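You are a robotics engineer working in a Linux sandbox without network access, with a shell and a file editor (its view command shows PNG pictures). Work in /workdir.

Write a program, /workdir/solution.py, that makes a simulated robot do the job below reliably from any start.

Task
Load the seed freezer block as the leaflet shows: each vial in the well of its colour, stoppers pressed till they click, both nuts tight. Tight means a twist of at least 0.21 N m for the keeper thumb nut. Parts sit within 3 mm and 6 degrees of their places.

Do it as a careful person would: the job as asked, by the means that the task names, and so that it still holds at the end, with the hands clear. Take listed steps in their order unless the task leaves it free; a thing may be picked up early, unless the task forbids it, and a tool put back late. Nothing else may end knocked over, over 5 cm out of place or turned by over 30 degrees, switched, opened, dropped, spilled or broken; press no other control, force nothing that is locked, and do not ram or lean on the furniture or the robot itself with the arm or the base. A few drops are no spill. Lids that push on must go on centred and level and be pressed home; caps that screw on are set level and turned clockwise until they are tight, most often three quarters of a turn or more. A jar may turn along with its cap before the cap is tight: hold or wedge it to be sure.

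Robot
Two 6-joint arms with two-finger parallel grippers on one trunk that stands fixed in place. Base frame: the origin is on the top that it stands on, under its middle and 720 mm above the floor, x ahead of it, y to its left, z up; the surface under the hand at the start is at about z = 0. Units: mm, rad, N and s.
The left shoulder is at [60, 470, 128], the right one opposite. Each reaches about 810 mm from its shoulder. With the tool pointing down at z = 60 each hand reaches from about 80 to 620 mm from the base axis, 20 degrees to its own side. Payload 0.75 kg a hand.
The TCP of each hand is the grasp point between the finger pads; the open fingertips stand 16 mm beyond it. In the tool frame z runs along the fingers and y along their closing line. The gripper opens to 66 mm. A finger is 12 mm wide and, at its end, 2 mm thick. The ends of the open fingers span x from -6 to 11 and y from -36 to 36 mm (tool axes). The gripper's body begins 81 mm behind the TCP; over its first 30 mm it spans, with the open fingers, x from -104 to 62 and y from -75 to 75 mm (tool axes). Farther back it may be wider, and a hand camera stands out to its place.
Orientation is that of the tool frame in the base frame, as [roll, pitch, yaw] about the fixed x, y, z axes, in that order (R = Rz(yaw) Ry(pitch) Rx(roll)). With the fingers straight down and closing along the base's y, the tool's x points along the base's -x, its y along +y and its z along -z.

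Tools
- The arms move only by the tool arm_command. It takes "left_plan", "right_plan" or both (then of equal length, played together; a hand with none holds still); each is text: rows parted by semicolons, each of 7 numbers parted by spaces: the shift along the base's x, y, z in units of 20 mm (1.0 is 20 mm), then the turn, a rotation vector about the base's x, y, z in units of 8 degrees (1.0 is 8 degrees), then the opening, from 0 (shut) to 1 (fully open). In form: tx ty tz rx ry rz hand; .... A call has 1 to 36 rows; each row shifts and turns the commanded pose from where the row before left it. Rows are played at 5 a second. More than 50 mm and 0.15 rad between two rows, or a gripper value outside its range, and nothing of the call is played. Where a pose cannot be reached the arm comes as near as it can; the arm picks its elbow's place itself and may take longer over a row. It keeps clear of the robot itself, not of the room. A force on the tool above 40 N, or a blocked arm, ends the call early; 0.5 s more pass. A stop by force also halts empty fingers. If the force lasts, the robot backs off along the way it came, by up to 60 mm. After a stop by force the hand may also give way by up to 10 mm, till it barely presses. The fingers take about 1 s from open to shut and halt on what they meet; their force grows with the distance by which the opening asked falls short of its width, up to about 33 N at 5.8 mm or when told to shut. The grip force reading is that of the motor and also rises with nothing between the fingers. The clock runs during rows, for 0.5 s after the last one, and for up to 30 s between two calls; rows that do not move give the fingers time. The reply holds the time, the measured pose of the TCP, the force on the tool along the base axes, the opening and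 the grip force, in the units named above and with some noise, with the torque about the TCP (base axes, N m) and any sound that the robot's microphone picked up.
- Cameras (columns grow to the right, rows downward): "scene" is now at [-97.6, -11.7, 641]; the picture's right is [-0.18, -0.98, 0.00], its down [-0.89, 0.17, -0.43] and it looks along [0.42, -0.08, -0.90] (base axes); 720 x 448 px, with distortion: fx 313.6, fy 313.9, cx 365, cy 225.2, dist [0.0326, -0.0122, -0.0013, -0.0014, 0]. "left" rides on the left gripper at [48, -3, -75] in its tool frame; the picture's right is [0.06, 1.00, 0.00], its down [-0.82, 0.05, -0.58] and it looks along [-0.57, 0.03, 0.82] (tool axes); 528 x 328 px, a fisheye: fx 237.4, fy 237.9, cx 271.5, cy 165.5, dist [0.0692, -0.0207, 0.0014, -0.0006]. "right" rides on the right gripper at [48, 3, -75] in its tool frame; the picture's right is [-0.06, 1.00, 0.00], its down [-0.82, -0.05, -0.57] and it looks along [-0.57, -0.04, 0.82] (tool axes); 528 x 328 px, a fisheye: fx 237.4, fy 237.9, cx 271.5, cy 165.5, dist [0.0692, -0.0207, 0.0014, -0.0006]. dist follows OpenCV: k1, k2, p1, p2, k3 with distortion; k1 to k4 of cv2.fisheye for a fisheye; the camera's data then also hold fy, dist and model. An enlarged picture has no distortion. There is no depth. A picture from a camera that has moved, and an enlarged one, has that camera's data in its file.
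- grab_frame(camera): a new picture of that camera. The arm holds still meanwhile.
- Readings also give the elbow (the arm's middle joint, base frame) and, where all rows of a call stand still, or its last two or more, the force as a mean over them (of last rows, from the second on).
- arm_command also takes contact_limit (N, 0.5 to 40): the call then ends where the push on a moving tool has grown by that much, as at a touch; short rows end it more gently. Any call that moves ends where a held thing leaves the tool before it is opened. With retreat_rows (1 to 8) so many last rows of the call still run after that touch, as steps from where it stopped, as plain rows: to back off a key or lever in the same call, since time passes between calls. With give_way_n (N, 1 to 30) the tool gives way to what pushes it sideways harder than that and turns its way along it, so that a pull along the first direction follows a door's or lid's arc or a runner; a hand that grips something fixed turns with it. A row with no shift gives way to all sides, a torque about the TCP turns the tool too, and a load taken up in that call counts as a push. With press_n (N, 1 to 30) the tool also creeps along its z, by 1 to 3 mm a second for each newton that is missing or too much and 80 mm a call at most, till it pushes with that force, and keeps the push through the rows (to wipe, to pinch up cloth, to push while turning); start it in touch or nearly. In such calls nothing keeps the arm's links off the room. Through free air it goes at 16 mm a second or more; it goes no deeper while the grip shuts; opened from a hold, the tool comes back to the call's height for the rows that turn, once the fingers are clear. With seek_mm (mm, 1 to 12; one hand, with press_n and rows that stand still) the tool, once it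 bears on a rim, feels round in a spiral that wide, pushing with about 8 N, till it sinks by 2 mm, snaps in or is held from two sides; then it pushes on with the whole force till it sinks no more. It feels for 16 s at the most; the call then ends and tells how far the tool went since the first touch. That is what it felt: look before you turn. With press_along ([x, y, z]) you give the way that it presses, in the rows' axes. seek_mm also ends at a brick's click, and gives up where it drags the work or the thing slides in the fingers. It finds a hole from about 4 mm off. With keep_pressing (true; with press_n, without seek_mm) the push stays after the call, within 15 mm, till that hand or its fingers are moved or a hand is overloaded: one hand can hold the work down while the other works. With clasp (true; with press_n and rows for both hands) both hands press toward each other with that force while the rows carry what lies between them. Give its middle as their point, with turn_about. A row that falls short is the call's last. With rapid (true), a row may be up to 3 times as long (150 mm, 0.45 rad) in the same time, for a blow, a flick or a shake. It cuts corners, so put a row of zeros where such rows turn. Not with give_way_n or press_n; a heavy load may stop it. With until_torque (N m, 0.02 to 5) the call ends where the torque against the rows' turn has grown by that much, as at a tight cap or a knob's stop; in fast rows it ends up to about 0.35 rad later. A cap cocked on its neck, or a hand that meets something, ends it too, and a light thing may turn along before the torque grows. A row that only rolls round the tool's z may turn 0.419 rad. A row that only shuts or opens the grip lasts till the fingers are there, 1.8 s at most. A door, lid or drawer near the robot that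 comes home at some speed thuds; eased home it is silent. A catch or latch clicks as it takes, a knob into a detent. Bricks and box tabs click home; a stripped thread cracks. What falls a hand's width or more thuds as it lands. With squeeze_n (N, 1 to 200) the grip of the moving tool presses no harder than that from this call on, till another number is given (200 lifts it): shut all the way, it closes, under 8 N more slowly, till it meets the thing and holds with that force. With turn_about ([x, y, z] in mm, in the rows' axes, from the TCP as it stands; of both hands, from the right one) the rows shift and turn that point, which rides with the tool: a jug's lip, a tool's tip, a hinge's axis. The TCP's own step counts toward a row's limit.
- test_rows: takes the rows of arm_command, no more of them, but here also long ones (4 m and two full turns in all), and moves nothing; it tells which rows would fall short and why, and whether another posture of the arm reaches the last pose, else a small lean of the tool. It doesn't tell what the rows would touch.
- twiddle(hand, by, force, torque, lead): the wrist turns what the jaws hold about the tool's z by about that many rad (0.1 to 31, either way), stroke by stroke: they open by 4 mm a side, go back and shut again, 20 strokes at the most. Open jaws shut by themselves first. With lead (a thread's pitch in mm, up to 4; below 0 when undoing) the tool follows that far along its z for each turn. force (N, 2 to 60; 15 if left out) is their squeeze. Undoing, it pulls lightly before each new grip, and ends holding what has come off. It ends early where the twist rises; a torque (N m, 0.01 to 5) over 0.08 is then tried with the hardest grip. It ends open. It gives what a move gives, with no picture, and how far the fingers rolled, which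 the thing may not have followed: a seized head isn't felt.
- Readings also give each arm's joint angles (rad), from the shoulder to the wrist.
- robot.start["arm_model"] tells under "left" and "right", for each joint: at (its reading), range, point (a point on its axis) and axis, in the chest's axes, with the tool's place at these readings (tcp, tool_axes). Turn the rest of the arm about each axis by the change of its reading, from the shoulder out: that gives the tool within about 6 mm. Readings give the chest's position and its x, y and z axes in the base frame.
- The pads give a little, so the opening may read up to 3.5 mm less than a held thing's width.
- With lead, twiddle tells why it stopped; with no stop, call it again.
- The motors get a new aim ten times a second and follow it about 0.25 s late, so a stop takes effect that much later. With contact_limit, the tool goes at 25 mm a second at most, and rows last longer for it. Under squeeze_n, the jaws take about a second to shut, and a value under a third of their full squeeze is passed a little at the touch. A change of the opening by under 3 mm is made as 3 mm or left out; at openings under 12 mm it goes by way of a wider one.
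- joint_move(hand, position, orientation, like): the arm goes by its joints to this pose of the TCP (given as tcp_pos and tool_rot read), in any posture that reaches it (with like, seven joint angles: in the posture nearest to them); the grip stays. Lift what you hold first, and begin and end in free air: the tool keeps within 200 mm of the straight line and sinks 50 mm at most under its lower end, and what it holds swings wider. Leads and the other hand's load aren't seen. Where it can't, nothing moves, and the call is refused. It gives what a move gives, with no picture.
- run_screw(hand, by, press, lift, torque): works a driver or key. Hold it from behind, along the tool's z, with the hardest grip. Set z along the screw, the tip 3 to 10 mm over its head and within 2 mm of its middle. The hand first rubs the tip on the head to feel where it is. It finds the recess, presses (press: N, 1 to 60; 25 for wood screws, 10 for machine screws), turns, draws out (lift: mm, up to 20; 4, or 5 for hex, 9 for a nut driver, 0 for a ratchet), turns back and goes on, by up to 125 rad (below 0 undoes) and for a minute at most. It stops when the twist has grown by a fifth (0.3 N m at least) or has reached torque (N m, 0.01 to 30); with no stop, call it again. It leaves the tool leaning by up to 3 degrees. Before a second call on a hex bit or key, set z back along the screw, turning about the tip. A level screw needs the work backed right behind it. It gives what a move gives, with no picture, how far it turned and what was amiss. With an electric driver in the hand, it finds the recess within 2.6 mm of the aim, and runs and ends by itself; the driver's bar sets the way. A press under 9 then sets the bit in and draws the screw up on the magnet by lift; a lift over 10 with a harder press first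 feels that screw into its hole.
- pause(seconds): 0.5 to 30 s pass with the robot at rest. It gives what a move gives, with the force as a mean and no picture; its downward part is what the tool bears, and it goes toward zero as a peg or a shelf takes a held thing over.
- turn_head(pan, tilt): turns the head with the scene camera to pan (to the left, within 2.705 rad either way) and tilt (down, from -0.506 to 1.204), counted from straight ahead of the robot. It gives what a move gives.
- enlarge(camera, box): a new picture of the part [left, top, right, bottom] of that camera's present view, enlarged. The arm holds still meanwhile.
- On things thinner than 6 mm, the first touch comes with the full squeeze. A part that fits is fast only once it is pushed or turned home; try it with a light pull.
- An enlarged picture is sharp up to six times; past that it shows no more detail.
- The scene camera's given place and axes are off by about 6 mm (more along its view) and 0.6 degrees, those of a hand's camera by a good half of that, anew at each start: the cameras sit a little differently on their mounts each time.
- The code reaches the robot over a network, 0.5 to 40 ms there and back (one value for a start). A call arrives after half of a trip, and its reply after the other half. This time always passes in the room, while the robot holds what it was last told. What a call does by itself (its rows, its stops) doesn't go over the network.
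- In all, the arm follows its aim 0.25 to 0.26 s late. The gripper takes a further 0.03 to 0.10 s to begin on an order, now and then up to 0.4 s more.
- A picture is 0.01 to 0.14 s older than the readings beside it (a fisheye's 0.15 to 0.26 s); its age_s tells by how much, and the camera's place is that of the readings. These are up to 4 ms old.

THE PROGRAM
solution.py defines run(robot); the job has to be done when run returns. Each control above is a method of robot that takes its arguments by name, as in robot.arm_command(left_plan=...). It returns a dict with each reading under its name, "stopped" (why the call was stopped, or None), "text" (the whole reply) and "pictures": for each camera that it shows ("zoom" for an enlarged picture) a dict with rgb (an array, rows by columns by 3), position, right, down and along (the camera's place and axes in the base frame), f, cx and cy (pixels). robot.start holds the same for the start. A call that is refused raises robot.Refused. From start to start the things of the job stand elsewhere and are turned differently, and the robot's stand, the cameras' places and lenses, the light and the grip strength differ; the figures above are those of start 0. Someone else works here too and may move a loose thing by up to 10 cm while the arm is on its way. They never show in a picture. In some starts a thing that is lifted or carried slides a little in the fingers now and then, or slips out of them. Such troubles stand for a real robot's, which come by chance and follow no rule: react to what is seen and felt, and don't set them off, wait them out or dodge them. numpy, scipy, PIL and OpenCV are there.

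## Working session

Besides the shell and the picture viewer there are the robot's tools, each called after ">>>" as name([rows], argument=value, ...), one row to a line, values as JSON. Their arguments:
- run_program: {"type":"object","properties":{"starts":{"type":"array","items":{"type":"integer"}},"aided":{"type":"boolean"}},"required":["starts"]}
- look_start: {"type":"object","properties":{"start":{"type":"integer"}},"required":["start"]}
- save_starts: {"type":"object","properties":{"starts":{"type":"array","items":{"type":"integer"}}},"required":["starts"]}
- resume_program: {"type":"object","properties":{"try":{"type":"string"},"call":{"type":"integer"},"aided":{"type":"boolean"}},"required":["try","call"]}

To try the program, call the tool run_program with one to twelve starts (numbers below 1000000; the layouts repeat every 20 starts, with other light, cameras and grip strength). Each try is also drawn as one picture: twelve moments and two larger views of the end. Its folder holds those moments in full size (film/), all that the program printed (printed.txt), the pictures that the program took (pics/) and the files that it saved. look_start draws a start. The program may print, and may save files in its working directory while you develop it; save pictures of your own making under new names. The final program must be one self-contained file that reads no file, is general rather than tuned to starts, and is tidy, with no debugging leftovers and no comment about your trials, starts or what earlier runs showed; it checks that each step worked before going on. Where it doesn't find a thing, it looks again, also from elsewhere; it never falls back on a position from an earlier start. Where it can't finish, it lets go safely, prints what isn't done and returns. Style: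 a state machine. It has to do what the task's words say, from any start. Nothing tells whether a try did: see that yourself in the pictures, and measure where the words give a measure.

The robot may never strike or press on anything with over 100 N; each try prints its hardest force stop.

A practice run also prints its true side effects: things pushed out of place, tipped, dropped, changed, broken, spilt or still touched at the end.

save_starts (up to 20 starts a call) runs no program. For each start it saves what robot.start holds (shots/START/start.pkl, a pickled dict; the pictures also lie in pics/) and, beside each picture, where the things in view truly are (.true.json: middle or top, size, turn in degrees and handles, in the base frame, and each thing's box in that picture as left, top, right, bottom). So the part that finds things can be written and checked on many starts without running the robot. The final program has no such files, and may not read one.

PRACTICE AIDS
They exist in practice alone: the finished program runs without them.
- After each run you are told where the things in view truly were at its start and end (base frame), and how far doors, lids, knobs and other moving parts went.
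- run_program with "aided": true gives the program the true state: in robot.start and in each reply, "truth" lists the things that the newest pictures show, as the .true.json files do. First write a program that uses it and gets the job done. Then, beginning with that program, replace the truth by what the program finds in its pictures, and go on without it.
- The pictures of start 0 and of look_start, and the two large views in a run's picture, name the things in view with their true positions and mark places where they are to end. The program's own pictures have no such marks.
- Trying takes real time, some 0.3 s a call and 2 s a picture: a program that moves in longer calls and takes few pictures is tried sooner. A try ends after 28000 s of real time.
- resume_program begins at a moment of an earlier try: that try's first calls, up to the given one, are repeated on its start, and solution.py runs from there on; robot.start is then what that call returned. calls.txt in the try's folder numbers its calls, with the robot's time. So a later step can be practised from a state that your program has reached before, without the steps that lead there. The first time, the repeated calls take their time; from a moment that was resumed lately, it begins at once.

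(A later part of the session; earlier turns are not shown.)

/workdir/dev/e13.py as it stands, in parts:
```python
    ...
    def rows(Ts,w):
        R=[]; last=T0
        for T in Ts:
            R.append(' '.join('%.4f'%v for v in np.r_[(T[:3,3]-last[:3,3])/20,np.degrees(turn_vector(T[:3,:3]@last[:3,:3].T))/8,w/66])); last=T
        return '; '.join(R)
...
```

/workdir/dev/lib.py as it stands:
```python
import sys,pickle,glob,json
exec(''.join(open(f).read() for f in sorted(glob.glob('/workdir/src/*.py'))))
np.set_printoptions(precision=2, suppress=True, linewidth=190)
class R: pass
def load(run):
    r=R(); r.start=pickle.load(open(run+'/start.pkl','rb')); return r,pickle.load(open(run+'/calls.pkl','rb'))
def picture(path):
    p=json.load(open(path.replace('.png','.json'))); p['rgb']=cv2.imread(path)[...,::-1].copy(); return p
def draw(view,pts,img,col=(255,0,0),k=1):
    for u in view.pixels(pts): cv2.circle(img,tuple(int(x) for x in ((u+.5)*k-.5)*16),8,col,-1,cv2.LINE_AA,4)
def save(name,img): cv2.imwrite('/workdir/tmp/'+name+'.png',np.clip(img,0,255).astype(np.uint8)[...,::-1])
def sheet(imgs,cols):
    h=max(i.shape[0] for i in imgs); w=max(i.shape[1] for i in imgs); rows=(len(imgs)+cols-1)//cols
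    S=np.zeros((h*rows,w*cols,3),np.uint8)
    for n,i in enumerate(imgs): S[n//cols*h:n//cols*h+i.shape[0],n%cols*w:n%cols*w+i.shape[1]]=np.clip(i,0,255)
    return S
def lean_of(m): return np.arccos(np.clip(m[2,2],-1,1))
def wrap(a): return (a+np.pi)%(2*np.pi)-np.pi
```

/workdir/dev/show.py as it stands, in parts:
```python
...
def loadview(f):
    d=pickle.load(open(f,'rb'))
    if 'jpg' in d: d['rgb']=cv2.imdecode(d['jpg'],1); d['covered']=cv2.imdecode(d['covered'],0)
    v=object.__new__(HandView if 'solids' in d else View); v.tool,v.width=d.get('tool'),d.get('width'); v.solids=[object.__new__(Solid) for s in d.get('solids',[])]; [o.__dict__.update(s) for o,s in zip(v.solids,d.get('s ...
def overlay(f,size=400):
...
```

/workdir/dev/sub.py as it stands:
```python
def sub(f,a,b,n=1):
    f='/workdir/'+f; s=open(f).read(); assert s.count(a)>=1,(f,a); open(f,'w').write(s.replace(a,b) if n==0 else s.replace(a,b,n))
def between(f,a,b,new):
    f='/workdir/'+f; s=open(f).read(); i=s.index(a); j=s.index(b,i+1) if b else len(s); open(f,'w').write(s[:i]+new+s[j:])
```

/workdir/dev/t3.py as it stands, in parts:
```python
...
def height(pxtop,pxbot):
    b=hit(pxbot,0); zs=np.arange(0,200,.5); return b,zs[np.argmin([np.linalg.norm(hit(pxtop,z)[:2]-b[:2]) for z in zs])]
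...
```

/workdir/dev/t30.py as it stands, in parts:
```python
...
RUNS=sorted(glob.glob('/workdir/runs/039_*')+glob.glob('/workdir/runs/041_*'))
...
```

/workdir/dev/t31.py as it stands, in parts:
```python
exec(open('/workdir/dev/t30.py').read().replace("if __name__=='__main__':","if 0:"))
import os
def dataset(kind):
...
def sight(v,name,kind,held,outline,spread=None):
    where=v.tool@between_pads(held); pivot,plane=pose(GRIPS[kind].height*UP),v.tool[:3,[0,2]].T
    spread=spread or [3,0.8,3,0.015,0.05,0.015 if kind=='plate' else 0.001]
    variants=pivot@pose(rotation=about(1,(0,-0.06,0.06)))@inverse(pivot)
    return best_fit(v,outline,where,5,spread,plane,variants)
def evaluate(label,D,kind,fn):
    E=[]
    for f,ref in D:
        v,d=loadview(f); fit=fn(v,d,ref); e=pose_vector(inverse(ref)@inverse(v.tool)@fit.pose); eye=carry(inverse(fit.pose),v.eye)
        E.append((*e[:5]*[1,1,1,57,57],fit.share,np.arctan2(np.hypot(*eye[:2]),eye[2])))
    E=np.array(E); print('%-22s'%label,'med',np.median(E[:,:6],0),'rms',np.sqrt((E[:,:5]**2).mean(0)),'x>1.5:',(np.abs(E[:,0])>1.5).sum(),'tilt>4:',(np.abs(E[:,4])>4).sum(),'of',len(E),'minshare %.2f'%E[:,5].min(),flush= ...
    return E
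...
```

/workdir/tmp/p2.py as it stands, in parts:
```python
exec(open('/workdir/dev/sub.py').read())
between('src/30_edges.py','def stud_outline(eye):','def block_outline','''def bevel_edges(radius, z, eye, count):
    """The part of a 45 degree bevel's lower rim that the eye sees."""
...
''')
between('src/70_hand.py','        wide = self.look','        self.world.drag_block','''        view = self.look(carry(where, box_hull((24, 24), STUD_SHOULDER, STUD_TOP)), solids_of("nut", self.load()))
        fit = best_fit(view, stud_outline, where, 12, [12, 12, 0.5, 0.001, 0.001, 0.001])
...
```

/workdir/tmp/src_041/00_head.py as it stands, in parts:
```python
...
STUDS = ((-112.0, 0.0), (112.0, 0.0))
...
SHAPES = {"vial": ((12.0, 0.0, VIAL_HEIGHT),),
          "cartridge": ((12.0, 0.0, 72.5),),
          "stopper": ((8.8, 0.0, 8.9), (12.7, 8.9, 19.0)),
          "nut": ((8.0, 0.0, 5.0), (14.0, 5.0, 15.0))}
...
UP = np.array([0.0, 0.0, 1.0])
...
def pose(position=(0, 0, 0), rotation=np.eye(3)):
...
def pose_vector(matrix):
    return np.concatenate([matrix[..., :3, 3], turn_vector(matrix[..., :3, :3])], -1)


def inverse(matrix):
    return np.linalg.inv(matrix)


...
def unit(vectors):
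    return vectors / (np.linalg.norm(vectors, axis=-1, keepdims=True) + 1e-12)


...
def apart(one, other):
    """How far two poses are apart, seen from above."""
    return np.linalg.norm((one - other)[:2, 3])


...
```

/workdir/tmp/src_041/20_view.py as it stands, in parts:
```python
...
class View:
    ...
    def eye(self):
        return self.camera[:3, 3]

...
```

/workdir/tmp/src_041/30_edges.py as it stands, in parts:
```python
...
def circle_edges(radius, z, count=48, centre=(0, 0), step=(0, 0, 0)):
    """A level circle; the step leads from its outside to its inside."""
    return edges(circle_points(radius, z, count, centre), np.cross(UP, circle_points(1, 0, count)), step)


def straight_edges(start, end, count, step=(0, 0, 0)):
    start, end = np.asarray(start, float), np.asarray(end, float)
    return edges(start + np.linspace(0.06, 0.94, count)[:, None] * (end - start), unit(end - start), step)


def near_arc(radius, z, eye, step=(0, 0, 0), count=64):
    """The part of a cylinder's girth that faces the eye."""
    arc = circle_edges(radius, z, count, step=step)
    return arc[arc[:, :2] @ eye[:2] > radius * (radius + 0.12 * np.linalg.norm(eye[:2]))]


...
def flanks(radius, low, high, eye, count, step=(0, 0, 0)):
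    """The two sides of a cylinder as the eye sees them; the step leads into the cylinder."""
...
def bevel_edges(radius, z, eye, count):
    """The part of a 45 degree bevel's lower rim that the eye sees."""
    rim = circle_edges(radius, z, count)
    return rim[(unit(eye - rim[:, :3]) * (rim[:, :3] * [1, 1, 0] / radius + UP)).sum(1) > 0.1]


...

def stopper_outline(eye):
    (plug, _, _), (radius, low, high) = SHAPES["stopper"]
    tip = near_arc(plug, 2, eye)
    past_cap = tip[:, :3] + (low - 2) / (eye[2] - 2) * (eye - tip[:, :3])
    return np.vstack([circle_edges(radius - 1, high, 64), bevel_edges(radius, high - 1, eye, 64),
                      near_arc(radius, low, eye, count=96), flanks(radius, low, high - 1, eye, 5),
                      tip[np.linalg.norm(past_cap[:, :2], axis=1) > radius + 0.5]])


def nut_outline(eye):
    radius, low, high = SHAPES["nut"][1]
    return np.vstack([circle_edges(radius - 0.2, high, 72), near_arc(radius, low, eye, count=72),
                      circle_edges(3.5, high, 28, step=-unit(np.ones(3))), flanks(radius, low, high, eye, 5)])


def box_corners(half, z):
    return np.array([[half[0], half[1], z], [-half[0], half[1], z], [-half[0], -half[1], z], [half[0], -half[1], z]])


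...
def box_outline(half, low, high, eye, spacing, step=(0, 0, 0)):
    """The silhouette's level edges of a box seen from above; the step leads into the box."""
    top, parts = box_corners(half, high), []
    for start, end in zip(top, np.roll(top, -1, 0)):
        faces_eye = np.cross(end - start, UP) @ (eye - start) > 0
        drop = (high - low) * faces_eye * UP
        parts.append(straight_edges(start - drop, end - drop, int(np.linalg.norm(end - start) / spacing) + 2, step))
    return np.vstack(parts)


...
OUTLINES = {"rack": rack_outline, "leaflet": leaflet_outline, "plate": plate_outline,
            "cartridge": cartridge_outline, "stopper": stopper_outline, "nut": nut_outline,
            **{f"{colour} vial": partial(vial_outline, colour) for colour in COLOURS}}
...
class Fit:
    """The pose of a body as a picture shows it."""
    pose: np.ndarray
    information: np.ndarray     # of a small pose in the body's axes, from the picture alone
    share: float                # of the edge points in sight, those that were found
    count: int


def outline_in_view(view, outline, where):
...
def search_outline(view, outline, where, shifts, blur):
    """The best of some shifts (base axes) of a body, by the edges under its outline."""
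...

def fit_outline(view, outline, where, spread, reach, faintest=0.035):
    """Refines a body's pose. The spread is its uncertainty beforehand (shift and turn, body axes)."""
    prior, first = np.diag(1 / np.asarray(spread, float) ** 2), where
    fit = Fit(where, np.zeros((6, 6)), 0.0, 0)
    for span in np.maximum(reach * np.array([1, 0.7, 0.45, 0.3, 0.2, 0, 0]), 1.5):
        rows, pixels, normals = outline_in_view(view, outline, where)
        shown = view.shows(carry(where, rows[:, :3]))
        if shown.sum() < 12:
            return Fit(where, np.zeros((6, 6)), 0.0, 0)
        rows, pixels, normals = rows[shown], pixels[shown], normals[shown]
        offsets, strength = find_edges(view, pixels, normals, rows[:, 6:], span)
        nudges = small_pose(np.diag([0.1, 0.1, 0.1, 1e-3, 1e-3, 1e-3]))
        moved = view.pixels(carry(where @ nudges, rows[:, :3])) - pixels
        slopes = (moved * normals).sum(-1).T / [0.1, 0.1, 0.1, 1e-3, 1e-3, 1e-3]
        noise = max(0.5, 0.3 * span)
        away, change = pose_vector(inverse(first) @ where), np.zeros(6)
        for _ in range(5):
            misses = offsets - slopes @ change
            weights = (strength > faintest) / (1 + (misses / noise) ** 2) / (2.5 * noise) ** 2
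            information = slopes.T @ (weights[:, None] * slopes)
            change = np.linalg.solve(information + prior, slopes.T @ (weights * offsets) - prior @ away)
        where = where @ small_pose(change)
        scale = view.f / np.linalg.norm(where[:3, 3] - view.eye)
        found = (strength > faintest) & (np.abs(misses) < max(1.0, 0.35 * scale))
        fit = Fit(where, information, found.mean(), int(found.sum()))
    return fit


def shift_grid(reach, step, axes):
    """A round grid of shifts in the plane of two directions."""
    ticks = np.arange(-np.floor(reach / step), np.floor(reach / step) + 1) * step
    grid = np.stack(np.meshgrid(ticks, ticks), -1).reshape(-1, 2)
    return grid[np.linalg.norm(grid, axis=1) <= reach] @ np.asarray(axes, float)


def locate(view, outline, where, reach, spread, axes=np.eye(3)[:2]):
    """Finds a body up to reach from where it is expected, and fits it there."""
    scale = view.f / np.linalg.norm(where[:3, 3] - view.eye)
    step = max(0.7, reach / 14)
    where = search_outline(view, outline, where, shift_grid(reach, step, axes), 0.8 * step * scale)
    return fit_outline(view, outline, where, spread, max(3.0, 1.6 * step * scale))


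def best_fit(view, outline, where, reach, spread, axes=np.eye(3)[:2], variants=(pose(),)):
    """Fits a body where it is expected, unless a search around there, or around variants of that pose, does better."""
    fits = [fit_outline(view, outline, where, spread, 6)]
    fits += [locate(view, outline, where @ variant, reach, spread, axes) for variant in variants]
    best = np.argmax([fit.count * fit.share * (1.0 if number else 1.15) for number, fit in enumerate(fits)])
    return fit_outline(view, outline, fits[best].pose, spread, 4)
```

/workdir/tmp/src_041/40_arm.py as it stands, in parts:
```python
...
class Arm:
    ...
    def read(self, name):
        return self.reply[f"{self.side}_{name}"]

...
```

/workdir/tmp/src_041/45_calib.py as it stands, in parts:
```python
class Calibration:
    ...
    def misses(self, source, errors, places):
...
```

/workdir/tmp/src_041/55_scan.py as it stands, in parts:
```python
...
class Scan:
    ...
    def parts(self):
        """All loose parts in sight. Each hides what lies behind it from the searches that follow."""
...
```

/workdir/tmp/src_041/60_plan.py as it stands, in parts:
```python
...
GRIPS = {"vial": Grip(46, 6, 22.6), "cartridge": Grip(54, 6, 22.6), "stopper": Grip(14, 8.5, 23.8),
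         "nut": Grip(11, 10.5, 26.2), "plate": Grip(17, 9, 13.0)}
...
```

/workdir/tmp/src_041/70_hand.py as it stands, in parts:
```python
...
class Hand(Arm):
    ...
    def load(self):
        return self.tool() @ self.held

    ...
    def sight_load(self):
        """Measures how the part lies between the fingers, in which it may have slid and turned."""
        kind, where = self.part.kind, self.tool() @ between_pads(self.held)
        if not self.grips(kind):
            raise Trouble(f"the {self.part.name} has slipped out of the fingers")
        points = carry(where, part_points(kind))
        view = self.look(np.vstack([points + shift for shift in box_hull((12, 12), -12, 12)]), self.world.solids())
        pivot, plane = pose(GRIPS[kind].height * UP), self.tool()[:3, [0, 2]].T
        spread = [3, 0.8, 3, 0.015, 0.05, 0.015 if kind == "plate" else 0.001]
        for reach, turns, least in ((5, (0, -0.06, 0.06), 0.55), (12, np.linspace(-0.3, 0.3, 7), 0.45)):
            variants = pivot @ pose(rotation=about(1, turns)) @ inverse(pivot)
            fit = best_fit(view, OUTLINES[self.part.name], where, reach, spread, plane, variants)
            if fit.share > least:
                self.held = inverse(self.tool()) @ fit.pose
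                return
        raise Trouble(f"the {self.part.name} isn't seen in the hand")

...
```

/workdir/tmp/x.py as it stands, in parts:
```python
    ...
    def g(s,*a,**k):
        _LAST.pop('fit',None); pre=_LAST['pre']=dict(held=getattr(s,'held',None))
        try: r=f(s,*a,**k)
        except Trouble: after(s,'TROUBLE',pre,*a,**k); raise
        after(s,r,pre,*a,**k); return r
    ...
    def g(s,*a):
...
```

```bash
cd /workdir && cat > tmp/t.py <<'EOF'
exec(open('/workdir/dev/t31.py').read().replace("if __name__=='__main__':","if 0:"))
D=dataset('stopper')[::2]
def mk(nearbevel=True,rim=12.7,rimz=8.9,topr=11.7,gap=0.5,hide=False):
    def o(eye):
        tip=near_arc(8.8,2,eye); past=tip[:,:3]+(rimz-2)/(eye[2]-2)*(eye-tip[:,:3]); vis=np.linalg.norm(past[:,:2],axis=1)>rim+gap
        b=bevel_edges(12.7,18,eye,64)
        if not nearbevel: b=b[b[:,:2]@eye[:2]<12.7*0.3*np.linalg.norm(eye[:2])]
        arc=near_arc(rim,rimz,eye,count=96)
        if hide:
            on=arc[:,:3]+(2-rimz)/(eye[2]-rimz)*(eye-arc[:,:3]); arc=arc[np.linalg.norm(on[:,:2],axis=1)>8.8]
        return np.vstack([circle_edges(topr,19,64),b,arc,flanks(12.7,8.9,18,eye,5),tip[vis]])
    return o
for lab,o,sp in (('nobevel',mk(False),None),('hide gap0',mk(gap=0,hide=True),None),('hide nobevel',mk(False,gap=0,hide=True),None),('rim12.4',mk(rim=12.4,gap=0,hide=True),None),('top11.9',mk(topr=11.9,gap=0,hide=True),None),('top11.5',mk(topr=11.5,gap=0,hide=True),None),('x1',mk(gap=0,hide=True),[1,.8,3,.015,.05,.001])):
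    evaluate(lab,D,'stopper',lambda v,d,ref:sight(v,'stopper','stopper',ref,o,sp))
EOF
time python3 tmp/t.py
```

```text
ang 0.37  r at z0 9.70 (sd 1.61) z1 10.00 z2 10.30 z3 10.61 z8.9 12.43  far top -11.95
ang 0.44  r at z0 9.17 (sd 0.54) z1 9.54 z2 9.91 z3 10.27 z8.9 12.45  far top -11.72
ang 0.45  r at z0 8.82 (sd 0.30) z1 9.22 z2 9.62 z3 10.01 z8.9 12.35  far top -11.82
ang 0.46  r at z0 8.87 (sd 0.23) z1 9.28 z2 9.68 z3 10.09 z8.9 12.48  far top -11.82
ang 0.47  r at z0 8.62 (sd 0.22) z1 9.04 z2 9.46 z3 9.87 z8.9 12.35  far top -11.60
ang 0.52  r at z0 8.12 (sd 0.62) z1 8.61 z2 9.10 z3 9.59 z8.9 12.52  far top -11.77
ang 0.57  r at z0 7.82 (sd 0.30) z1 8.38 z2 8.94 z3 9.50 z8.9 12.80  far top -11.47
ang 0.58  r at z0 7.65 (sd 0.41) z1 8.22 z2 8.79 z3 9.35 z8.9 12.70  far top -11.47
ang 0.59  r at z0 7.65 (sd 0.41) z1 8.24 z2 8.82 z3 9.41 z8.9 12.82  far top -11.45
ang 0.60  r at z0 7.40 (sd 0.28) z1 8.00 z2 8.60 z3 9.20 z8.9 12.76  far top -11.75
ang 0.69  r at z0 7.27 (sd 1.95) z1 8.00 z2 8.72 z3 9.44 z8.9 13.69  far top -12.07
ang 0.72  r at z0 7.10 (sd 0.59) z1 7.89 z2 8.68 z3 9.47 z8.9 14.13  far top -11.87
ang 0.74  r at z0 7.60 (sd 1.34) z1 8.43 z2 9.25 z3 10.08 z8.9 14.86  far top -11.35
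ang 0.82  r at z0 6.87 (sd 0.42) z1 7.87 z2 8.85 z3 9.82 z8.9 15.57  far top -12.92
ang 0.88  r at z0 6.42 (sd 4.34) z1 7.51 z2 8.65 z3 9.81 z8.9 16.59  far top -11.92
ang 1.03  r at z0 5.67 (sd 0.63) z1 7.19 z2 8.88 z3 10.57 z8.9 20.07  far top -11.90
nobevel                med [ 0.16 -0.03 -0.18 -0.06  0.49  0.87] rms [0.91 0.18 0.8  0.51 1.66] x>1.5: 19 tilt>4: 12 of 242 minshare 0.74
hide gap0              med [ 0.1  -0.03 -0.21 -0.05  0.67  0.88] rms [0.8  0.19 0.81 0.51 1.11] x>1.5: 15 tilt>4: 2 of 242 minshare 0.74
hide nobevel           med [ 0.12 -0.04 -0.22 -0.1   0.62  0.89] rms [0.91 0.18 0.75 0.51 1.81] x>1.5: 24 tilt>4: 13 of 242 minshare 0.74
rim12.4                med [-0.63 -0.05  0.44 -0.12  1.45  0.88] rms [0.81 0.18 0.74 0.54 1.59] x>1.5: 14 tilt>4: 2 of 242 minshare 0.77
top11.9                med [-0.04 -0.05 -0.3  -0.03  1.52  0.86] rms [0.76 0.19 0.68 0.52 1.95] x>1.5: 15 tilt>4: 10 of 242 minshare 0.75
top11.5                med [ 0.28 -0.03 -0.12  0.04  0.03  0.86] rms [0.91 0.2  0.91 0.51 0.72] x>1.5: 18 tilt>4: 0 of 242 minshare 0.75
x1                     med [ 0.07 -0.05 -0.17 -0.02  0.74  0.88] rms [0.72 0.19 0.73 0.53 1.13] x>1.5: 10 tilt>4: 2 of 242 minshare 0.74
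real	3m21.077s
user	3m20.925s
sys	0m0.188s
```

```bash
cd /workdir && sed -i 's/^exec(open(.\/workdir\/dev\/t30.py.).read().replace.*$/exec(open("\/workdir\/dev\/t30.py").read().rsplit("if __name__",1)[0])/' dev/t31.py && cat > tmp/e.py <<'EOF'
exec(open('/workdir/dev/sub.py').read())
sub('src/30_edges.py','''def fit_outline(view, outline, where, spread, reach, faintest=0.035):
    """Refines a body's pose. The spread is its uncertainty beforehand (shift and turn, body axes)."""
    prior, first = np.diag(1 / np.asarray(spread, float) ** 2), where
''','''def fit_outline(view, outline, where, expected, spread, reach, faintest=0.035):
    """Refines a body's pose. The spread is the uncertainty of the expected pose (shift and turn, body axes)."""
    prior = np.diag(1 / np.asarray(spread, float) ** 2)
''')
sub('src/30_edges.py','pose_vector(inverse(first) @ where)','pose_vector(inverse(expected) @ where)')
sub('src/30_edges.py','''    where = search_outline(view, outline, where, shift_grid(reach, step, axes), 0.8 * step * scale)
    return fit_outline(view, outline, where, spread, max(3.0, 1.6 * step * scale))
''','''    rough = search_outline(view, outline, where, shift_grid(reach, step, axes), 0.8 * step * scale)
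    return fit_outline(view, outline, rough, where, spread, max(3.0, 1.6 * step * scale))
''')
between('src/30_edges.py','def best_fit(',None,'''def best_fit(view, outline, where, reach, spread, axes=np.eye(3)[:2], variants=(pose(),)):
    """Fits a body where it is expected, unless a search around there, or around variants of that pose, does better."""
    fits = [fit_outline(view, outline, where, where, spread, span) for span in (2, 6)]
    fits += [locate(view, outline, where @ variant, reach, spread, axes) for variant in variants]
    surprises = [np.linalg.norm(pose_vector(inverse(where) @ fit.pose) / spread) for fit in fits]
    best = fits[np.argmax([fit.count * fit.share / (1 + 0.1 * min(surprise, 3))
                           for fit, surprise in zip(fits, surprises)])]
    return fit_outline(view, outline, best.pose, best.pose, spread, 2)
''')
EOF
python3 tmp/e.py; cat > tmp/t.py <<'EOF'
exec(open('/workdir/dev/t31.py').read().rsplit("if __name__",1)[0])
D=dataset('stopper')[::2]
def mk(topr=11.7,gap=0.):
    def o(eye):
        rim,rimz=12.7,8.9
        tip=near_arc(8.8,2,eye); past=tip[:,:3]+(rimz-2)/(eye[2]-2)*(eye-tip[:,:3]); vis=np.linalg.norm(past[:,:2],axis=1)>rim+gap
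        b=bevel_edges(12.7,18,eye,64); arc=near_arc(rim,rimz,eye,count=96)
        on=arc[:,:3]+(2-rimz)/(eye[2]-rimz)*(eye-arc[:,:3]); arc=arc[np.linalg.norm(on[:,:2],axis=1)>8.8]
        return np.vstack([circle_edges(topr,19,64),b,arc,flanks(12.7,8.9,18,eye,5),tip[vis]])
    return o
for lab,o,sp in (('same',stopper_outline,None),('x1.2',stopper_outline,[1.2,.8,3,.015,.05,.001]),('hide x1.2 11.6',mk(11.6),[1.2,.8,3,.015,.05,.001]),('hide x1.2 11.6 t.03',mk(11.6),[1.2,.8,3,.015,.03,.001])):
    evaluate(lab,D,'stopper',lambda v,d,ref:sight(v,'stopper','stopper',ref,o,sp))
EOF
time python3 tmp/t.py
```

```text
same                   med [ 0.09 -0.05 -0.17 -0.01  0.59  0.86] rms [0.77 0.19 0.8  0.49 0.94] x>1.5: 15 tilt>4: 0 of 242 minshare 0.73
x1.2                   med [ 0.07 -0.04 -0.14 -0.05  0.71  0.86] rms [0.64 0.19 0.7  0.51 0.92] x>1.5: 5 tilt>4: 0 of 242 minshare 0.72
hide x1.2 11.6         med [ 0.06 -0.01 -0.04  0.03  0.47  0.87] rms [0.61 0.21 0.67 0.48 0.76] x>1.5: 5 tilt>4: 0 of 242 minshare 0.75
hide x1.2 11.6 t.03    med [ 0.1  -0.   -0.06 -0.01  0.4   0.87] rms [0.63 0.2  0.67 0.48 0.71] x>1.5: 6 tilt>4: 0 of 242 minshare 0.72
real	2m2.569s
user	2m2.593s
sys	0m0.112s
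```

```bash
cd /workdir && sed -i "s#glob.glob('/workdir/src/\*.py')#glob.glob(__import__('os').environ.get('SRC','/workdir/src')+'/*.py')#" dev/lib.py && cat > tmp/e.py <<'EOF'
exec(open('/workdir/dev/sub.py').read())
between('src/30_edges.py','def stopper_outline(','def nut_outline','''def stopper_outline(eye):
    (plug, _, _), (radius, low, high) = SHAPES["stopper"]

    def off_axis(rows, z):
        """Where the rays through some edge points pass at a height."""
        rays = (eye - rows[:, :3]) / (eye[2] - rows[:, 2:3])
        return np.linalg.norm((rows[:, :3] + (z - rows[:, 2:3]) * rays)[:, :2], axis=1)

    tip, rim = near_arc(plug, 2, eye), near_arc(radius, low, eye, count=96)
    return np.vstack([circle_edges(radius - 1.1, high, 64), bevel_edges(radius, high - 1, eye, 64),
                      flanks(radius, low, high - 1, eye, 5),
                      rim[off_axis(rim, 2) > plug], tip[off_axis(tip, low) > radius]])


''')
sub('src/70_hand.py','''        spread = [3, 0.8, 3, 0.015''','''        spread = [0.6 + 0.05 * GRIPS[kind].height, 0.8, 3, 0.015''')
EOF
python3 tmp/e.py; cat > tmp/t.py <<'EOF'
exec(open('/workdir/dev/t31.py').read().rsplit("if __name__",1)[0])
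new='SRC' not in os.environ
for kind,k in (('plate',1),('nut',2),('vial',5),('cartridge',1)):
    D=dataset(kind)[::k]; sp=[0.6+.05*GRIPS[kind].height,.8,3,.015,.05,.015 if kind=='plate' else .001] if new else None
    E=evaluate(kind+' new'*new,D,kind,lambda v,d,ref:sight(v,kind,kind,ref,OUTLINES[d['kind']],sp))
    if kind=='plate': print(np.sort(E[:,0])[[0,1,2,3,-4,-3,-2,-1]],np.sort(E[:,2])[:10])
EOF
(SRC=/workdir/tmp/src_041 python3 tmp/t.py > tmp/o1.txt &  python3 tmp/t.py > tmp/o2.txt; wait); cat tmp/o1.txt tmp/o2.txt
```

```text
plate                  med [ 0.03 -0.05 -0.1  -0.12  0.16  0.77] rms [0.68 0.19 1.97 0.33 0.63] x>1.5: 2 tilt>4: 0 of 75 minshare 0.62
[-0.43 -0.25 -0.25 -0.25  0.66  0.67  3.66  4.08] [-7.16 -6.55 -6.51 -6.21 -6.18 -4.31 -4.09 -3.58 -2.46 -2.25]
nut                    med [ 0.07 -0.05  0.08 -0.05  0.07  0.99] rms [0.32 0.2  0.55 0.26 0.44] x>1.5: 0 tilt>4: 0 of 80 minshare 0.90
vial                   med [ 0.08 -0.08  0.18 -0.01 -0.15  0.81] rms [0.46 0.39 0.32 0.52 0.46] x>1.5: 1 tilt>4: 0 of 102 minshare 0.67
cartridge              med [ 0.03  0.01  0.39  0.05 -0.36  0.88] rms [0.24 0.33 0.72 0.42 0.88] x>1.5: 0 tilt>4: 0 of 74 minshare 0.78
plate new              med [ 0.01 -0.05 -0.13 -0.12  0.16  0.77] rms [0.56 0.18 1.92 0.32 0.71] x>1.5: 2 tilt>4: 0 of 75 minshare 0.62
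[-3.18 -3.17 -0.45 -0.25  0.58  0.65  0.66  0.67] [-7.14 -6.38 -6.32 -6.18 -5.49 -4.31 -4.1  -3.58 -2.46 -2.26]
nut new                med [ 0.07 -0.05  0.08 -0.06  0.08  0.99] rms [0.31 0.2  0.52 0.27 0.27] x>1.5: 0 tilt>4: 0 of 80 minshare 0.91
vial new               med [ 0.08 -0.08  0.18 -0.   -0.15  0.81] rms [0.29 0.39 0.32 0.52 0.28] x>1.5: 0 tilt>4: 0 of 102 minshare 0.65
cartridge new          med [ 0.04  0.01  0.39  0.04 -0.36  0.88] rms [0.23 0.33 0.71 0.41 0.85] x>1.5: 0 tilt>4: 0 of 74 minshare 0.78
```

```bash
cd /workdir && cat > tmp/t.py <<'EOF'
exec(open('/workdir/dev/t31.py').read().rsplit("if __name__",1)[0])
D=dataset('plate'); sp=[1.45,.8,3,.015,.05,.015]; im=[]
for f,ref in D:
    v,d=loadview(f); fit=sight(v,'plate','plate',ref,plate_outline,sp); e=pose_vector(inverse(ref)@inverse(v.tool)@fit.pose)
    if abs(e[0])>1.5 or np.abs(pose_vector(inverse(fit.pose)@d['fit'])[0])>2:
        print(f[-30:],e[:3],fit.share,fit.count); d['fit']=fit.pose; pickle.dump(d,open('tmp/v_%s'%f[-13:],'wb')); im.append(overlay('tmp/v_%s'%f[-13:],630))
save('a',sheet(im[:4],2))
EOF
python3 tmp/t.py
```

```text
ns/039_start60/v_0497_load.pkl [-3.17  0.01  0.14] 0.8246753246753247 127Traceback (most recent call last):
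  File "/workdir/tmp/t.py", line 6, in <module>
    print(f[-30:],e[:3],fit.share,fit.count); d['fit']=fit.pose; pickle.dump(d,open('tmp/v_%s'%f[-13:],'wb')); im.append(overlay('tmp/v_%s'%f[-13:],630))
                                                                                                                         ~~~~~~~^^^^^^^^^^^^^^^^^^^^^^^^
  File "<string>", line 7, in overlay
  File "<string>", line 4, in loadview
cv2.error: OpenCV(4.12.0) /io/opencv/modules/imgcodecs/src/loadsave.cpp:1268: error: (-215:Assertion failed) buf.checkVector(1, CV_8U) > 0 in function 'imdecode_'
```

View /workdir/tmp/a.png

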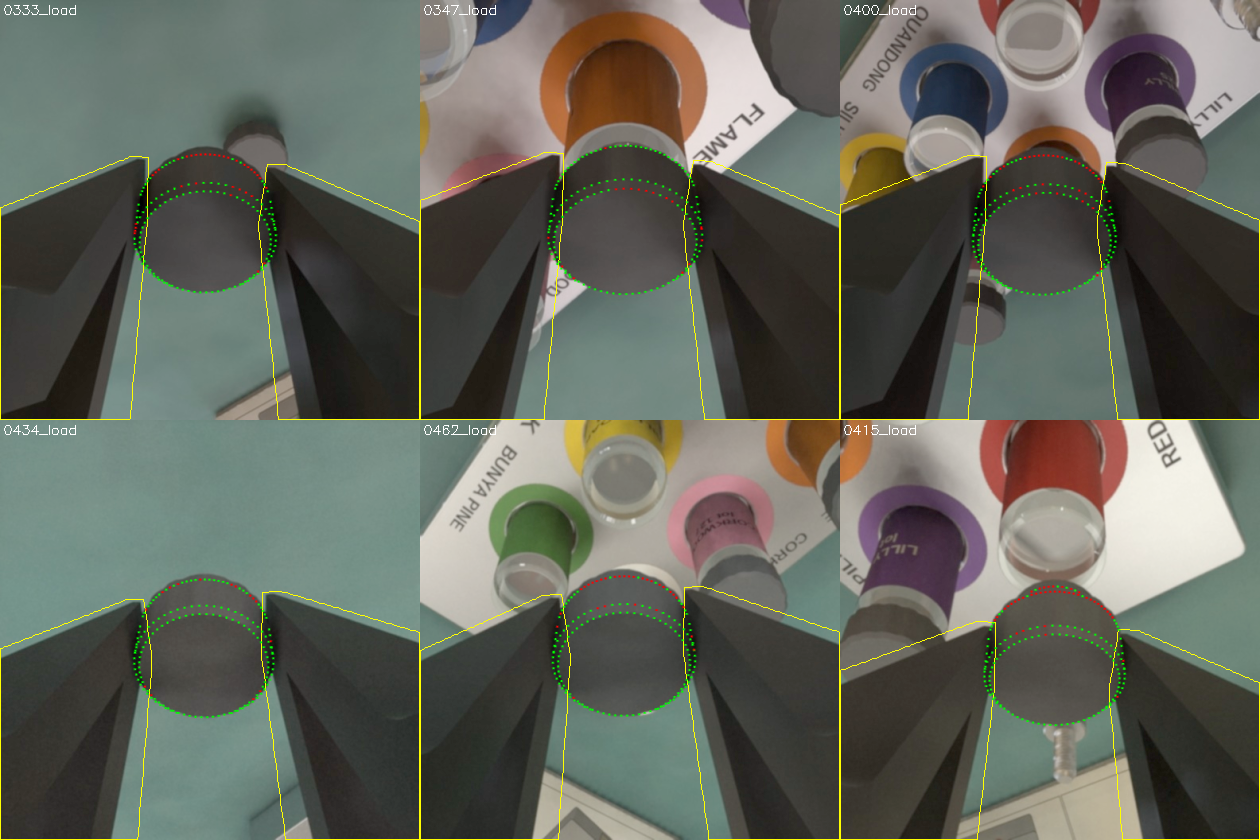

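```bash
cd /workdir && sed -i "s/d\['fit'\]=fit.pose; pickle/d=pickle.load(open(f,'rb')); d['fit']=fit.pose; pickle/" tmp/t.py && python3 tmp/t.py && grep -n "plate" runs/039_start60/dbg.txt | cut -c1-170 | head -20
```

```text
ns/039_start60/v_0497_load.pkl [-3.17  0.01  0.14] 0.8246753246753247 127
ns/039_start60/v_0499_load.pkl [-3.18 -0.02  0.15] 0.8441558441558441 130
ns/039_start71/v_0568_load.pkl [ 0.32  0.1  -6.32] 0.8 136
ns/039_start71/v_0570_load.pkl [ 0.27  0.08 -6.38] 0.7988165680473372 135
ns/041_start98/v_0513_load.pkl [0.23 0.04 0.31] 0.7243589743589743 113
ns/041_start98/v_0518_load.pkl [ 0.2  -0.07  0.47] 0.6624203821656051 104
2:[13]   scan 0 -> 18 {'plate': 1, 'vial': 7, 'cartridge': 1, 'stopper': 7, 'nut': 2} 
20:[47]   scan 0 -> 18 {'plate': 1, 'vial': 7, 'cartridge': 1, 'stopper': 7, 'nut': 2} 
373:[473] == choose the keeper plate t=614 cpu 43 real 644
375:[473] == sight_studs the keeper plate t=614 cpu 43 real 644
377:[477] == approach the keeper plate t=620 cpu 43 real 648
379:[479] == grasp the keeper plate t=625 cpu 43 real 652
380:[481]   find plate off [ 0.21 -0.1  -1.3   0.08] at [ 570.43 -386.08   -1.01] 0.94 159 truth [ 573. -390.   12.] 0 
382:[485]   find plate off [ 3.81 -0.55  1.2  -0.09] at [ 573.99 -384.62    0.19] 0.93 151 truth [ 573. -390.   12.] 0 
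384:[488]   find plate off [-1.25  0.6  -0.33  0.04] at [ 572.61 -384.73   -0.14] 0.94 151 truth [ 573. -390.   12.] 0 
386:[492]   find plate off [ 0.51 -0.14  0.2   0.02] at [ 573.12 -384.6     0.05] 0.93 150 truth [ 573. -390.   12.] 0 
387:[495]   load plate chg [-0.   -0.    0.43 -0.44  0.18] grip pt [1.06 0.13 8.29] lean 0.6 z 123.2 0.82 127 w 13.2
388:[495] == carry the keeper plate t=640 cpu 44 real 666
389:[497]   load plate chg [ 0.55 -0.05  0.02 -0.08  0.41] grip pt [0.39 0.11 8.26] lean 0.6 z 123.1 0.80 123 w 13.2
390:[497] == insert the keeper plate t=645 cpu 45 real 670
391:[499]   load plate chg [-3.73  0.   -0.37  0.14  0.61] grip pt [3.94 0.06 8.6 ] lean 0.8 z 112.2 0.88 135 w 13.2
395:[505]   load plate chg [-0.18  0.03  0.1  -0.06  0.96] grip pt [3.82 0.1  8.51] lean 1.4 z 82.7 0.85 123 w 13.2
396:[505] == release the keeper plate t=652 cpu 45 real 679
397:[507] == check the keeper plate t=656 cpu 45 real 682
398:[508]   find plate off [-0.27  0.8   1.2   0.01] at [310.23 -79.07  85.7 ] 0.76 120 truth [317. -83.  96.] 0 
```

```bash
cd /workdir && cat > dev/t32.py <<'EOF'
exec(open('/workdir/dev/t31.py').read().rsplit("if __name__",1)[0])
which=sys.argv[1]; F=sorted(f for r in RUNS for f in glob.glob(r+'/v_*_%s.pkl'%which))[::int(sys.argv[2])]; O={}
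for f in F:
    v,d=loadview(f); k=d['kind']; W=d['where']
    if which=='find':
        r=5; rises=(0,) if W[2,3]<9 else (0,5,10) if W[2,3]>60 else (0,5,10,15,20)
        if apart(W,d['fit'])>5: r=12
        fit=best_fit(v,OUTLINES[k],W,r,[r,r,1.5,.005,.005,.04 if k=='plate' else .001],variants=pose(np.outer(rises,UP))); k=k.split()[-1]+(' seat' if W[2,3]>9 else '')
    elif k=='stud': fit=best_fit(v,stud_outline,W,12,[12,12,.5,.001,.001,.001])
    elif k=='rings': fit=best_fit(v,rings_outline,W,40 if apart(W,d['fit'])>8 else 15,[10,10,10,.07,.07,.07])
    else: fit=best_fit(v,block_outline,W,4,[4,4,.6,.004,.004,.016])
    e=pose_vector(inverse(d['fit'])@fit.pose); O.setdefault(k,[]).append((np.linalg.norm(e[:2]),abs(e[2]),fit.share))
    if np.linalg.norm(e[:3])>2: print('  ',f[-30:],k,e[:3],'%.2f'%fit.share,'was off',pose_vector(inverse(W)@d['fit'])[:3])
for k,o in O.items(): o=np.array(o); print(k,len(o),'med',np.median(o,0),'p98',np.percentile(o[:,:2],98,axis=0),'min share',np.sort(o[:,2])[:3])
EOF
(python3 dev/t32.py find 4 > tmp/o1.txt & (python3 dev/t32.py block 4; python3 dev/t32.py stud 1) > tmp/o2.txt; wait); cat tmp/o1.txt tmp/o2.txt
```

```text
   ns/041_start94/v_0502_find.pkl plate [-2.69  0.01  0.33] 0.94 was off [ 0.49 -0.04  0.56]
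vial 86 med [0.07 0.04 0.9 ] p98 [0.22 0.3 ] min share [0.7  0.76 0.78]
vial seat 42 med [0.19 0.17 0.77] p98 [0.49 0.41] min share [0.55 0.56 0.62]
stopper seat 46 med [0.04 0.09 0.93] p98 [0.22 0.26] min share [0.76 0.79 0.82]
stopper 81 med [0.06 0.07 0.95] p98 [0.48 0.43] min share [0.8  0.83 0.88]
plate 13 med [0.01 0.01 0.91] p98 [2.32 0.29] min share [0.71 0.81 0.84]
nut seat 210 med [0.02 0.02 0.97] p98 [0.06 0.09] min share [0.91 0.91 0.92]
nut 32 med [0.03 0.03 0.94] p98 [0.07 0.09] min share [0.87 0.88 0.89]
cartridge 13 med [0.01 0.02 0.95] p98 [0.36 0.15] min share [0.9  0.9  0.92]
plate seat 4 med [0.14 0.11 0.89] p98 [1.63 0.96] min share [0.84 0.89 0.9 ]
cartridge seat 5 med [0.05 0.03 0.9 ] p98 [1.38 0.68] min share [0.77 0.84 0.9 ]
rings 96 med [0.16 0.14 0.95] p98 [0.59 0.59] min share [0.86 0.87 0.88]
block 103 med [0.06 0.13 0.87] p98 [0.28 0.87] min share [0.69 0.73 0.74]
stud 51 med [0.02 0.03 0.86] p98 [0.11 0.18] min share [0.67 0.69 0.71]
```

```bash
cd /workdir && grep -n "plate" runs/041_start94/dbg.txt | cut -c1-170 | sed -n 6,22p; python3 dev/show.py 630 2 runs/041_start94/v_0502_find.pkl runs/039_start60/v_0497_load.pkl
```

```text
386:[497] == grasp the keeper plate t=616 cpu 36 real 685
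387:[499]   find plate off [ 1.58  0.57 -1.58 -0.05] at [ 499.99 -235.21   -2.39] 0.94 175 truth [ 505. -231.   12.] 0 
389:[502]   find plate off [ 0.49 -0.04  0.56  0.17] at [ 500.09 -234.73   -1.83] 0.94 163 truth [ 505. -231.   12.] 0 
390:[505]   load plate chg [-0.01 -0.29  0.1  -0.52  0.29] grip pt [ 0.93 -0.14  7.53] lean 1.0 z 117.3 0.83 141 w 13.3
391:[505] == carry the keeper plate t=625 cpu 37 real 695
392:[508]   load plate chg [ 0.01  0.07 -0.37  0.17  0.29] grip pt [ 0.95 -0.12  7.91] lean 0.3 z 127.7 0.85 144 w 13.3
393:[508] == insert the keeper plate t=631 cpu 37 real 702
394:[510]   load plate chg [-0.01 -0.02  0.07  0.02 -0.02] grip pt [ 0.95 -0.14  7.84] lean 0.7 z 106.4 0.83 141 w 13.3
400:[517]   load plate chg [-0.14 -0.01  0.3  -0.14  0.46] grip pt [ 0.86 -0.11  7.56] lean 0.7 z 116.1 0.79 133 w 13.3
404:[523]   load plate chg [ 0.04  0.07 -0.38  0.22  0.61] grip pt [ 0.77 -0.11  7.99] lean 0.8 z 83.8 0.86 136 w 13.3
405:[523] == release the keeper plate t=646 cpu 37 real 727
406:[525] == check the keeper plate t=649 cpu 37 real 731
407:[526]   find plate off [-0.19 -0.51 -0.33  0.11] at [342.27   5.79  84.17] 0.93 161 truth [343.   9.  96.] 0 
```

View /workdir/tmp/a.png

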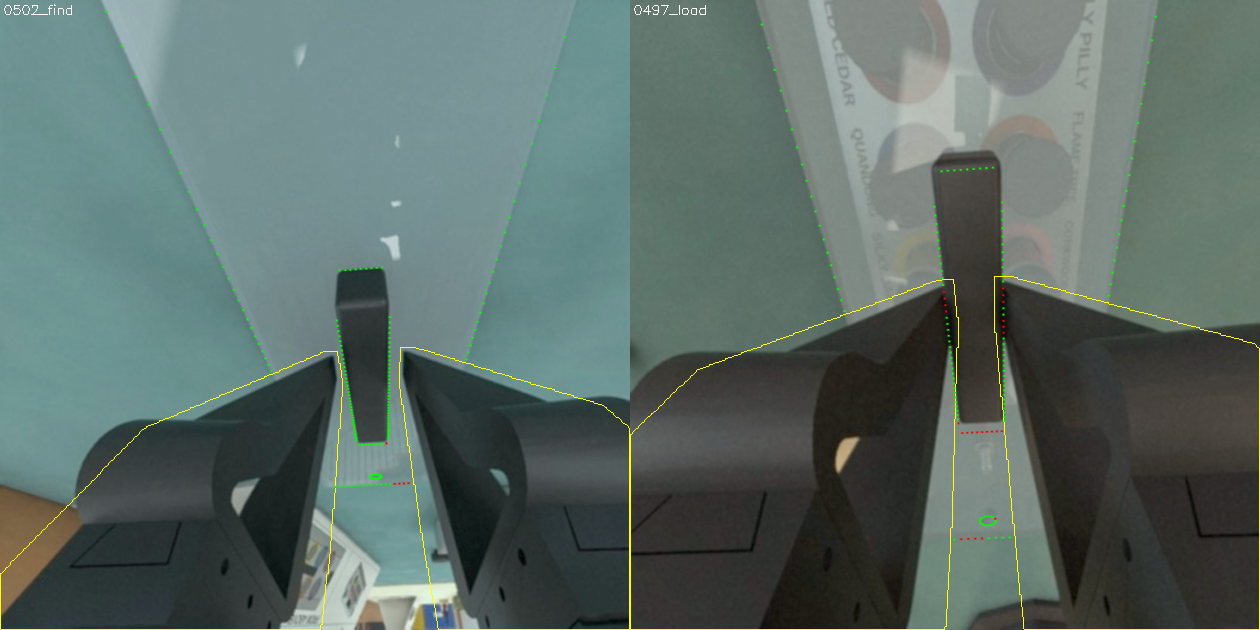

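```bash
cd /workdir && cat > tmp/t.py <<'EOF'
exec(open('/workdir/dev/t31.py').read().rsplit("if __name__",1)[0])
f='runs/041_start94/v_0502_find.pkl'; v,d=loadview(f); W=d['where']; sp=[5,5,1.5,.005,.005,.04]
fits=[fit_outline(v,plate_outline,W,W,sp,s) for s in (2,6)]+[locate(v,plate_outline,W,5,sp)]
for ft in fits:
    print(pose_vector(inverse(W)@ft.pose),ft.share,ft.count); g=fit_outline(v,plate_outline,ft.pose,ft.pose,sp,2); print('   ',pose_vector(inverse(W)@g.pose),g.share,g.count)
print(v.size,v.f,v.f/np.linalg.norm(W[:3,3]-v.eye))
EOF
python3 tmp/t.py
```

```text
[-1.62 -0.03  0.81 -0.    0.    0.  ] 0.9244186046511628 159
    [-2.2  -0.04  0.9  -0.    0.    0.  ] 0.9364161849710982 162
[ 0.5  -0.03  0.55  0.    0.01  0.  ] 0.9190751445086706 159
    [ 0.49 -0.03  0.54  0.    0.01  0.  ] 0.9190751445086706 159
[ 0.5  -0.03  0.55  0.    0.01  0.  ] 0.9190751445086706 159
    [ 0.49 -0.03  0.54  0.    0.01  0.  ] 0.9190751445086706 159
[528 528] 235.2 2.0470280032708077
```

```bash
cd /workdir && cat > tmp/e.py <<'EOF'
exec(open('/workdir/dev/sub.py').read())
sub('src/30_edges.py','''        parts.append(straight_edges(start - drop, end - drop, int(np.linalg.norm(end - start) / spacing) + 2, step))
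''','''        count = max(18, int(np.linalg.norm(end - start) / spacing))
        parts.append(straight_edges(start - drop, end - drop, count, step))
''')
sub('src/30_edges.py','''    information: np.ndarray     # of a small pose in the body's axes, from the picture alone
    share: float                # of the edge points in sight, those that were found
    count: int
''','''    information: np.ndarray     # of a small pose in the body's axes, from the picture alone
    share: float = 0.0          # of the edge points in sight, those that were found
    count: int = 0
    merit: float = 0.0          # grows with the number of edges, their clearness and their nearness to the outline
''')
sub('src/30_edges.py','''    fit = Fit(where, np.zeros((6, 6)), 0.0, 0)
''','')
sub('src/30_edges.py','''            return Fit(where, np.zeros((6, 6)), 0.0, 0)''','''            return Fit(where, np.zeros((6, 6)))''')
sub('src/30_edges.py','''        scale = view.f / np.linalg.norm(where[:3, 3] - view.eye)
        found = (strength > faintest) & (np.abs(misses) < max(1.0, 0.35 * scale))
        fit = Fit(where, information, found.mean(), int(found.sum()))
    return fit
''','''    misses /= max(1.0, 0.35 * view.f / np.linalg.norm(where[:3, 3] - view.eye))
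    found = (strength > faintest) & (np.abs(misses) < 1)
    merit = (np.sqrt(np.minimum(strength[found], 0.4)) / (1 + misses[found] ** 2)).sum()
    return Fit(where, information, found.mean(), int(found.sum()), merit)
''')
sub('src/30_edges.py','''    best = fits[np.argmax([fit.count * fit.share / (1 + 0.1 * min(surprise, 3))
                           for fit, surprise in zip(fits, surprises)])]
''','''    best = fits[np.argmax([fit.merit * fit.share for fit in fits] / (1 + 0.1 * np.minimum(surprises, 3)))]
''')
EOF
python3 tmp/e.py; python3 tmp/t.py; cat > tmp/t2.py <<'EOF'
exec(open('/workdir/dev/t31.py').read().rsplit("if __name__",1)[0])
for kind,k in (('stopper',2),('plate',1),('nut',2),('vial',5),('cartridge',1)):
    D=dataset(kind)[::k]; sp=[0.6+.05*GRIPS[kind].height,.8,3,.015,.05,.015 if kind=='plate' else .001]
    E=evaluate(kind,D,kind,lambda v,d,ref:sight(v,kind,kind,ref,OUTLINES[d['kind']],sp))
    if kind=='plate': print(np.sort(E[:,0])[[0,1,2,3,-4,-3,-2,-1]],np.sort(E[:,2])[:10])
EOF
(python3 tmp/t2.py > tmp/o1.txt & (python3 dev/t32.py find 3; python3 dev/t32.py block 4; python3 dev/t32.py stud 1) > tmp/o2.txt; wait); cat tmp/o1.txt tmp/o2.txt
```

```text
[-1.5  -0.04  0.79 -0.    0.    0.  ] 0.8743169398907104 160
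    [-1.47 -0.04  0.79 -0.    0.    0.  ] 0.8743169398907104 160
[ 0.51 -0.03  0.52  0.    0.01  0.  ] 0.8702702702702703 161
    [ 0.5  -0.03  0.51  0.    0.01  0.  ] 0.8702702702702703 161
[ 0.51 -0.03  0.52  0.    0.01  0.  ] 0.8702702702702703 161
    [ 0.5  -0.03  0.51  0.    0.01  0.  ] 0.8702702702702703 161
[528 528] 235.2 2.0470280032708077
stopper                med [ 0.07 -0.   -0.07  0.01  0.48  0.87] rms [0.67 0.2  0.69 0.48 0.78] x>1.5: 9 tilt>4: 0 of 242 minshare 0.76
plate                  med [ 0.02 -0.04 -0.5  -0.11  0.62  0.79] rms [0.59 0.19 2.05 0.33 0.88] x>1.5: 4 tilt>4: 0 of 75 minshare 0.61
[-3.19 -1.94 -1.92 -0.42  0.67  0.68  0.91  1.78] [-7.24 -7.11 -6.92 -6.13 -6.06 -4.32 -4.23 -3.62 -2.5  -2.48]
nut                    med [ 0.07 -0.05  0.08 -0.06  0.08  0.99] rms [0.31 0.2  0.52 0.27 0.27] x>1.5: 0 tilt>4: 0 of 80 minshare 0.91
vial                   med [ 0.08 -0.08  0.18 -0.01 -0.15  0.81] rms [0.29 0.4  0.32 0.52 0.28] x>1.5: 0 tilt>4: 0 of 102 minshare 0.65
cartridge              med [ 0.03  0.01  0.4   0.04 -0.36  0.88] rms [0.24 0.33 0.72 0.41 0.86] x>1.5: 0 tilt>4: 0 of 74 minshare 0.78
   ns/039_start67/v_0479_find.pkl stopper [11.08 -9.83  0.24] 0.03 was off [-10.18   9.4   -0.04]
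   ns/039_start71/v_0590_find.pkl plate seat [2.18 0.01 0.27] 0.89 was off [-1.48 -0.08 -0.42]
   ns/041_start86/v_0569_find.pkl plate seat [-0.55  0.57 -1.91] 0.86 was off [ 0.08 -0.16  0.94]
vial 107 med [0.07 0.04 0.89] p98 [0.23 0.21] min share [0.7  0.76 0.77]
cartridge 17 med [0.01 0.01 0.95] p98 [0.06 0.14] min share [0.88 0.9  0.92]
stopper 96 med [0.07 0.09 0.95] p98 [1.63 0.5 ] min share [0.03 0.21 0.34]
plate 15 med [0.02 0.09 0.88] p98 [1.94 0.32] min share [0.7  0.79 0.8 ]
nut 36 med [0.02 0.02 0.96] p98 [0.1  0.15] min share [0.85 0.89 0.91]
nut seat 284 med [0.01 0.02 0.98] p98 [0.07 0.1 ] min share [0.88 0.89 0.89]
vial seat 63 med [0.19 0.11 0.75] p98 [0.55 0.44] min share [0.55 0.56 0.57]
plate seat 12 med [0.02 0.06 0.87] p98 [2.01 1.55] min share [0.79 0.85 0.86]
cartridge seat 8 med [0.02 0.02 0.92] p98 [0.05 0.07] min share [0.76 0.8  0.9 ]
stopper seat 71 med [0.05 0.08 0.93] p98 [0.21 0.21] min share [0.76 0.79 0.8 ]
rings 96 med [0.16 0.13 0.95] p98 [0.58 0.59] min share [0.86 0.87 0.88]
block 103 med [0.07 0.12 0.87] p98 [0.28 0.89] min share [0.69 0.72 0.73]
stud 51 med [0.02 0.03 0.86] p98 [0.11 0.18] min share [0.67 0.69 0.71]
```

```bash
cd /workdir && cat > tmp/t.py <<'EOF'
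exec(open('/workdir/dev/t31.py').read().rsplit("if __name__",1)[0])
F=[f for r in RUNS for f in sorted(glob.glob(r+'/v_*_find.pkl')+glob.glob(r+'/v_*_load.pkl')) if pickle.load(open(f,'rb'))['kind']=='plate'][::2]
V=[loadview(f) for f in F]; print(len(V))
def mk(p):
    L,w,H,c,lo,PL,PW,PZ,hr=p
    def o(eye):
        top=box_corners((L,w),H); parts=[]
        for a,b in zip(top,np.roll(top,-1,0)):
            n=unit(np.cross(b-a,UP)); out=n@(eye-a)
            d=-(H-lo)*UP if out>0 else -c*UP if -out<eye[2]-H else -c*n
            k=max(18,int(np.linalg.norm(b-a)/2)); u=unit(b-a)*c
            parts.append(straight_edges(a+d+u,b+d-u,k,-unit(np.ones(3))))
        return np.vstack([box_outline((PL,PW),PZ,PZ,eye,4.),*parts,*[circle_edges(hr,5,16,s) for s in STUDS]])
    return o
def score(p):
    o=mk(p); fs=[fit_outline(v,o,d['fit'],d['fit'],[3,3,3,.02,.03,.02],3) for v,d in V]
    return np.mean([f.merit/max(f.count/max(f.share,.01),1) for f in fs]),np.mean([f.share for f in fs])
p=np.array([35,7,23,0,5,127,39,5,3.75]); best=score(p); print(best)
for rnd in range(2):
  for i,st in ((3,.5),(0,.5),(1,.2),(2,.5),(5,1),(6,.3),(7,.7),(8,.3)):
    for s in (st,-st):
        while True:
            q=p.copy(); q[i]+=s; sc=score(q)
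            if sc[0]>best[0]+2e-4: p,best=q,sc
            else: break
  print(p,best,flush=True)
EOF
time python3 tmp/t.py
```

```text
91
(np.float64(0.4153658068537509), np.float64(0.8104812196494063))
[ 35.     7.    23.     1.5    5.   127.    39.     5.     3.45] (np.float64(0.4898133327513592), np.float64(0.8943442459310772))
[ 35.     7.    23.     1.5    5.   127.    39.     5.     3.45] (np.float64(0.4898133327513592), np.float64(0.8943442459310772))
real	0m57.867s
user	0m56.864s
sys	0m0.236s
```

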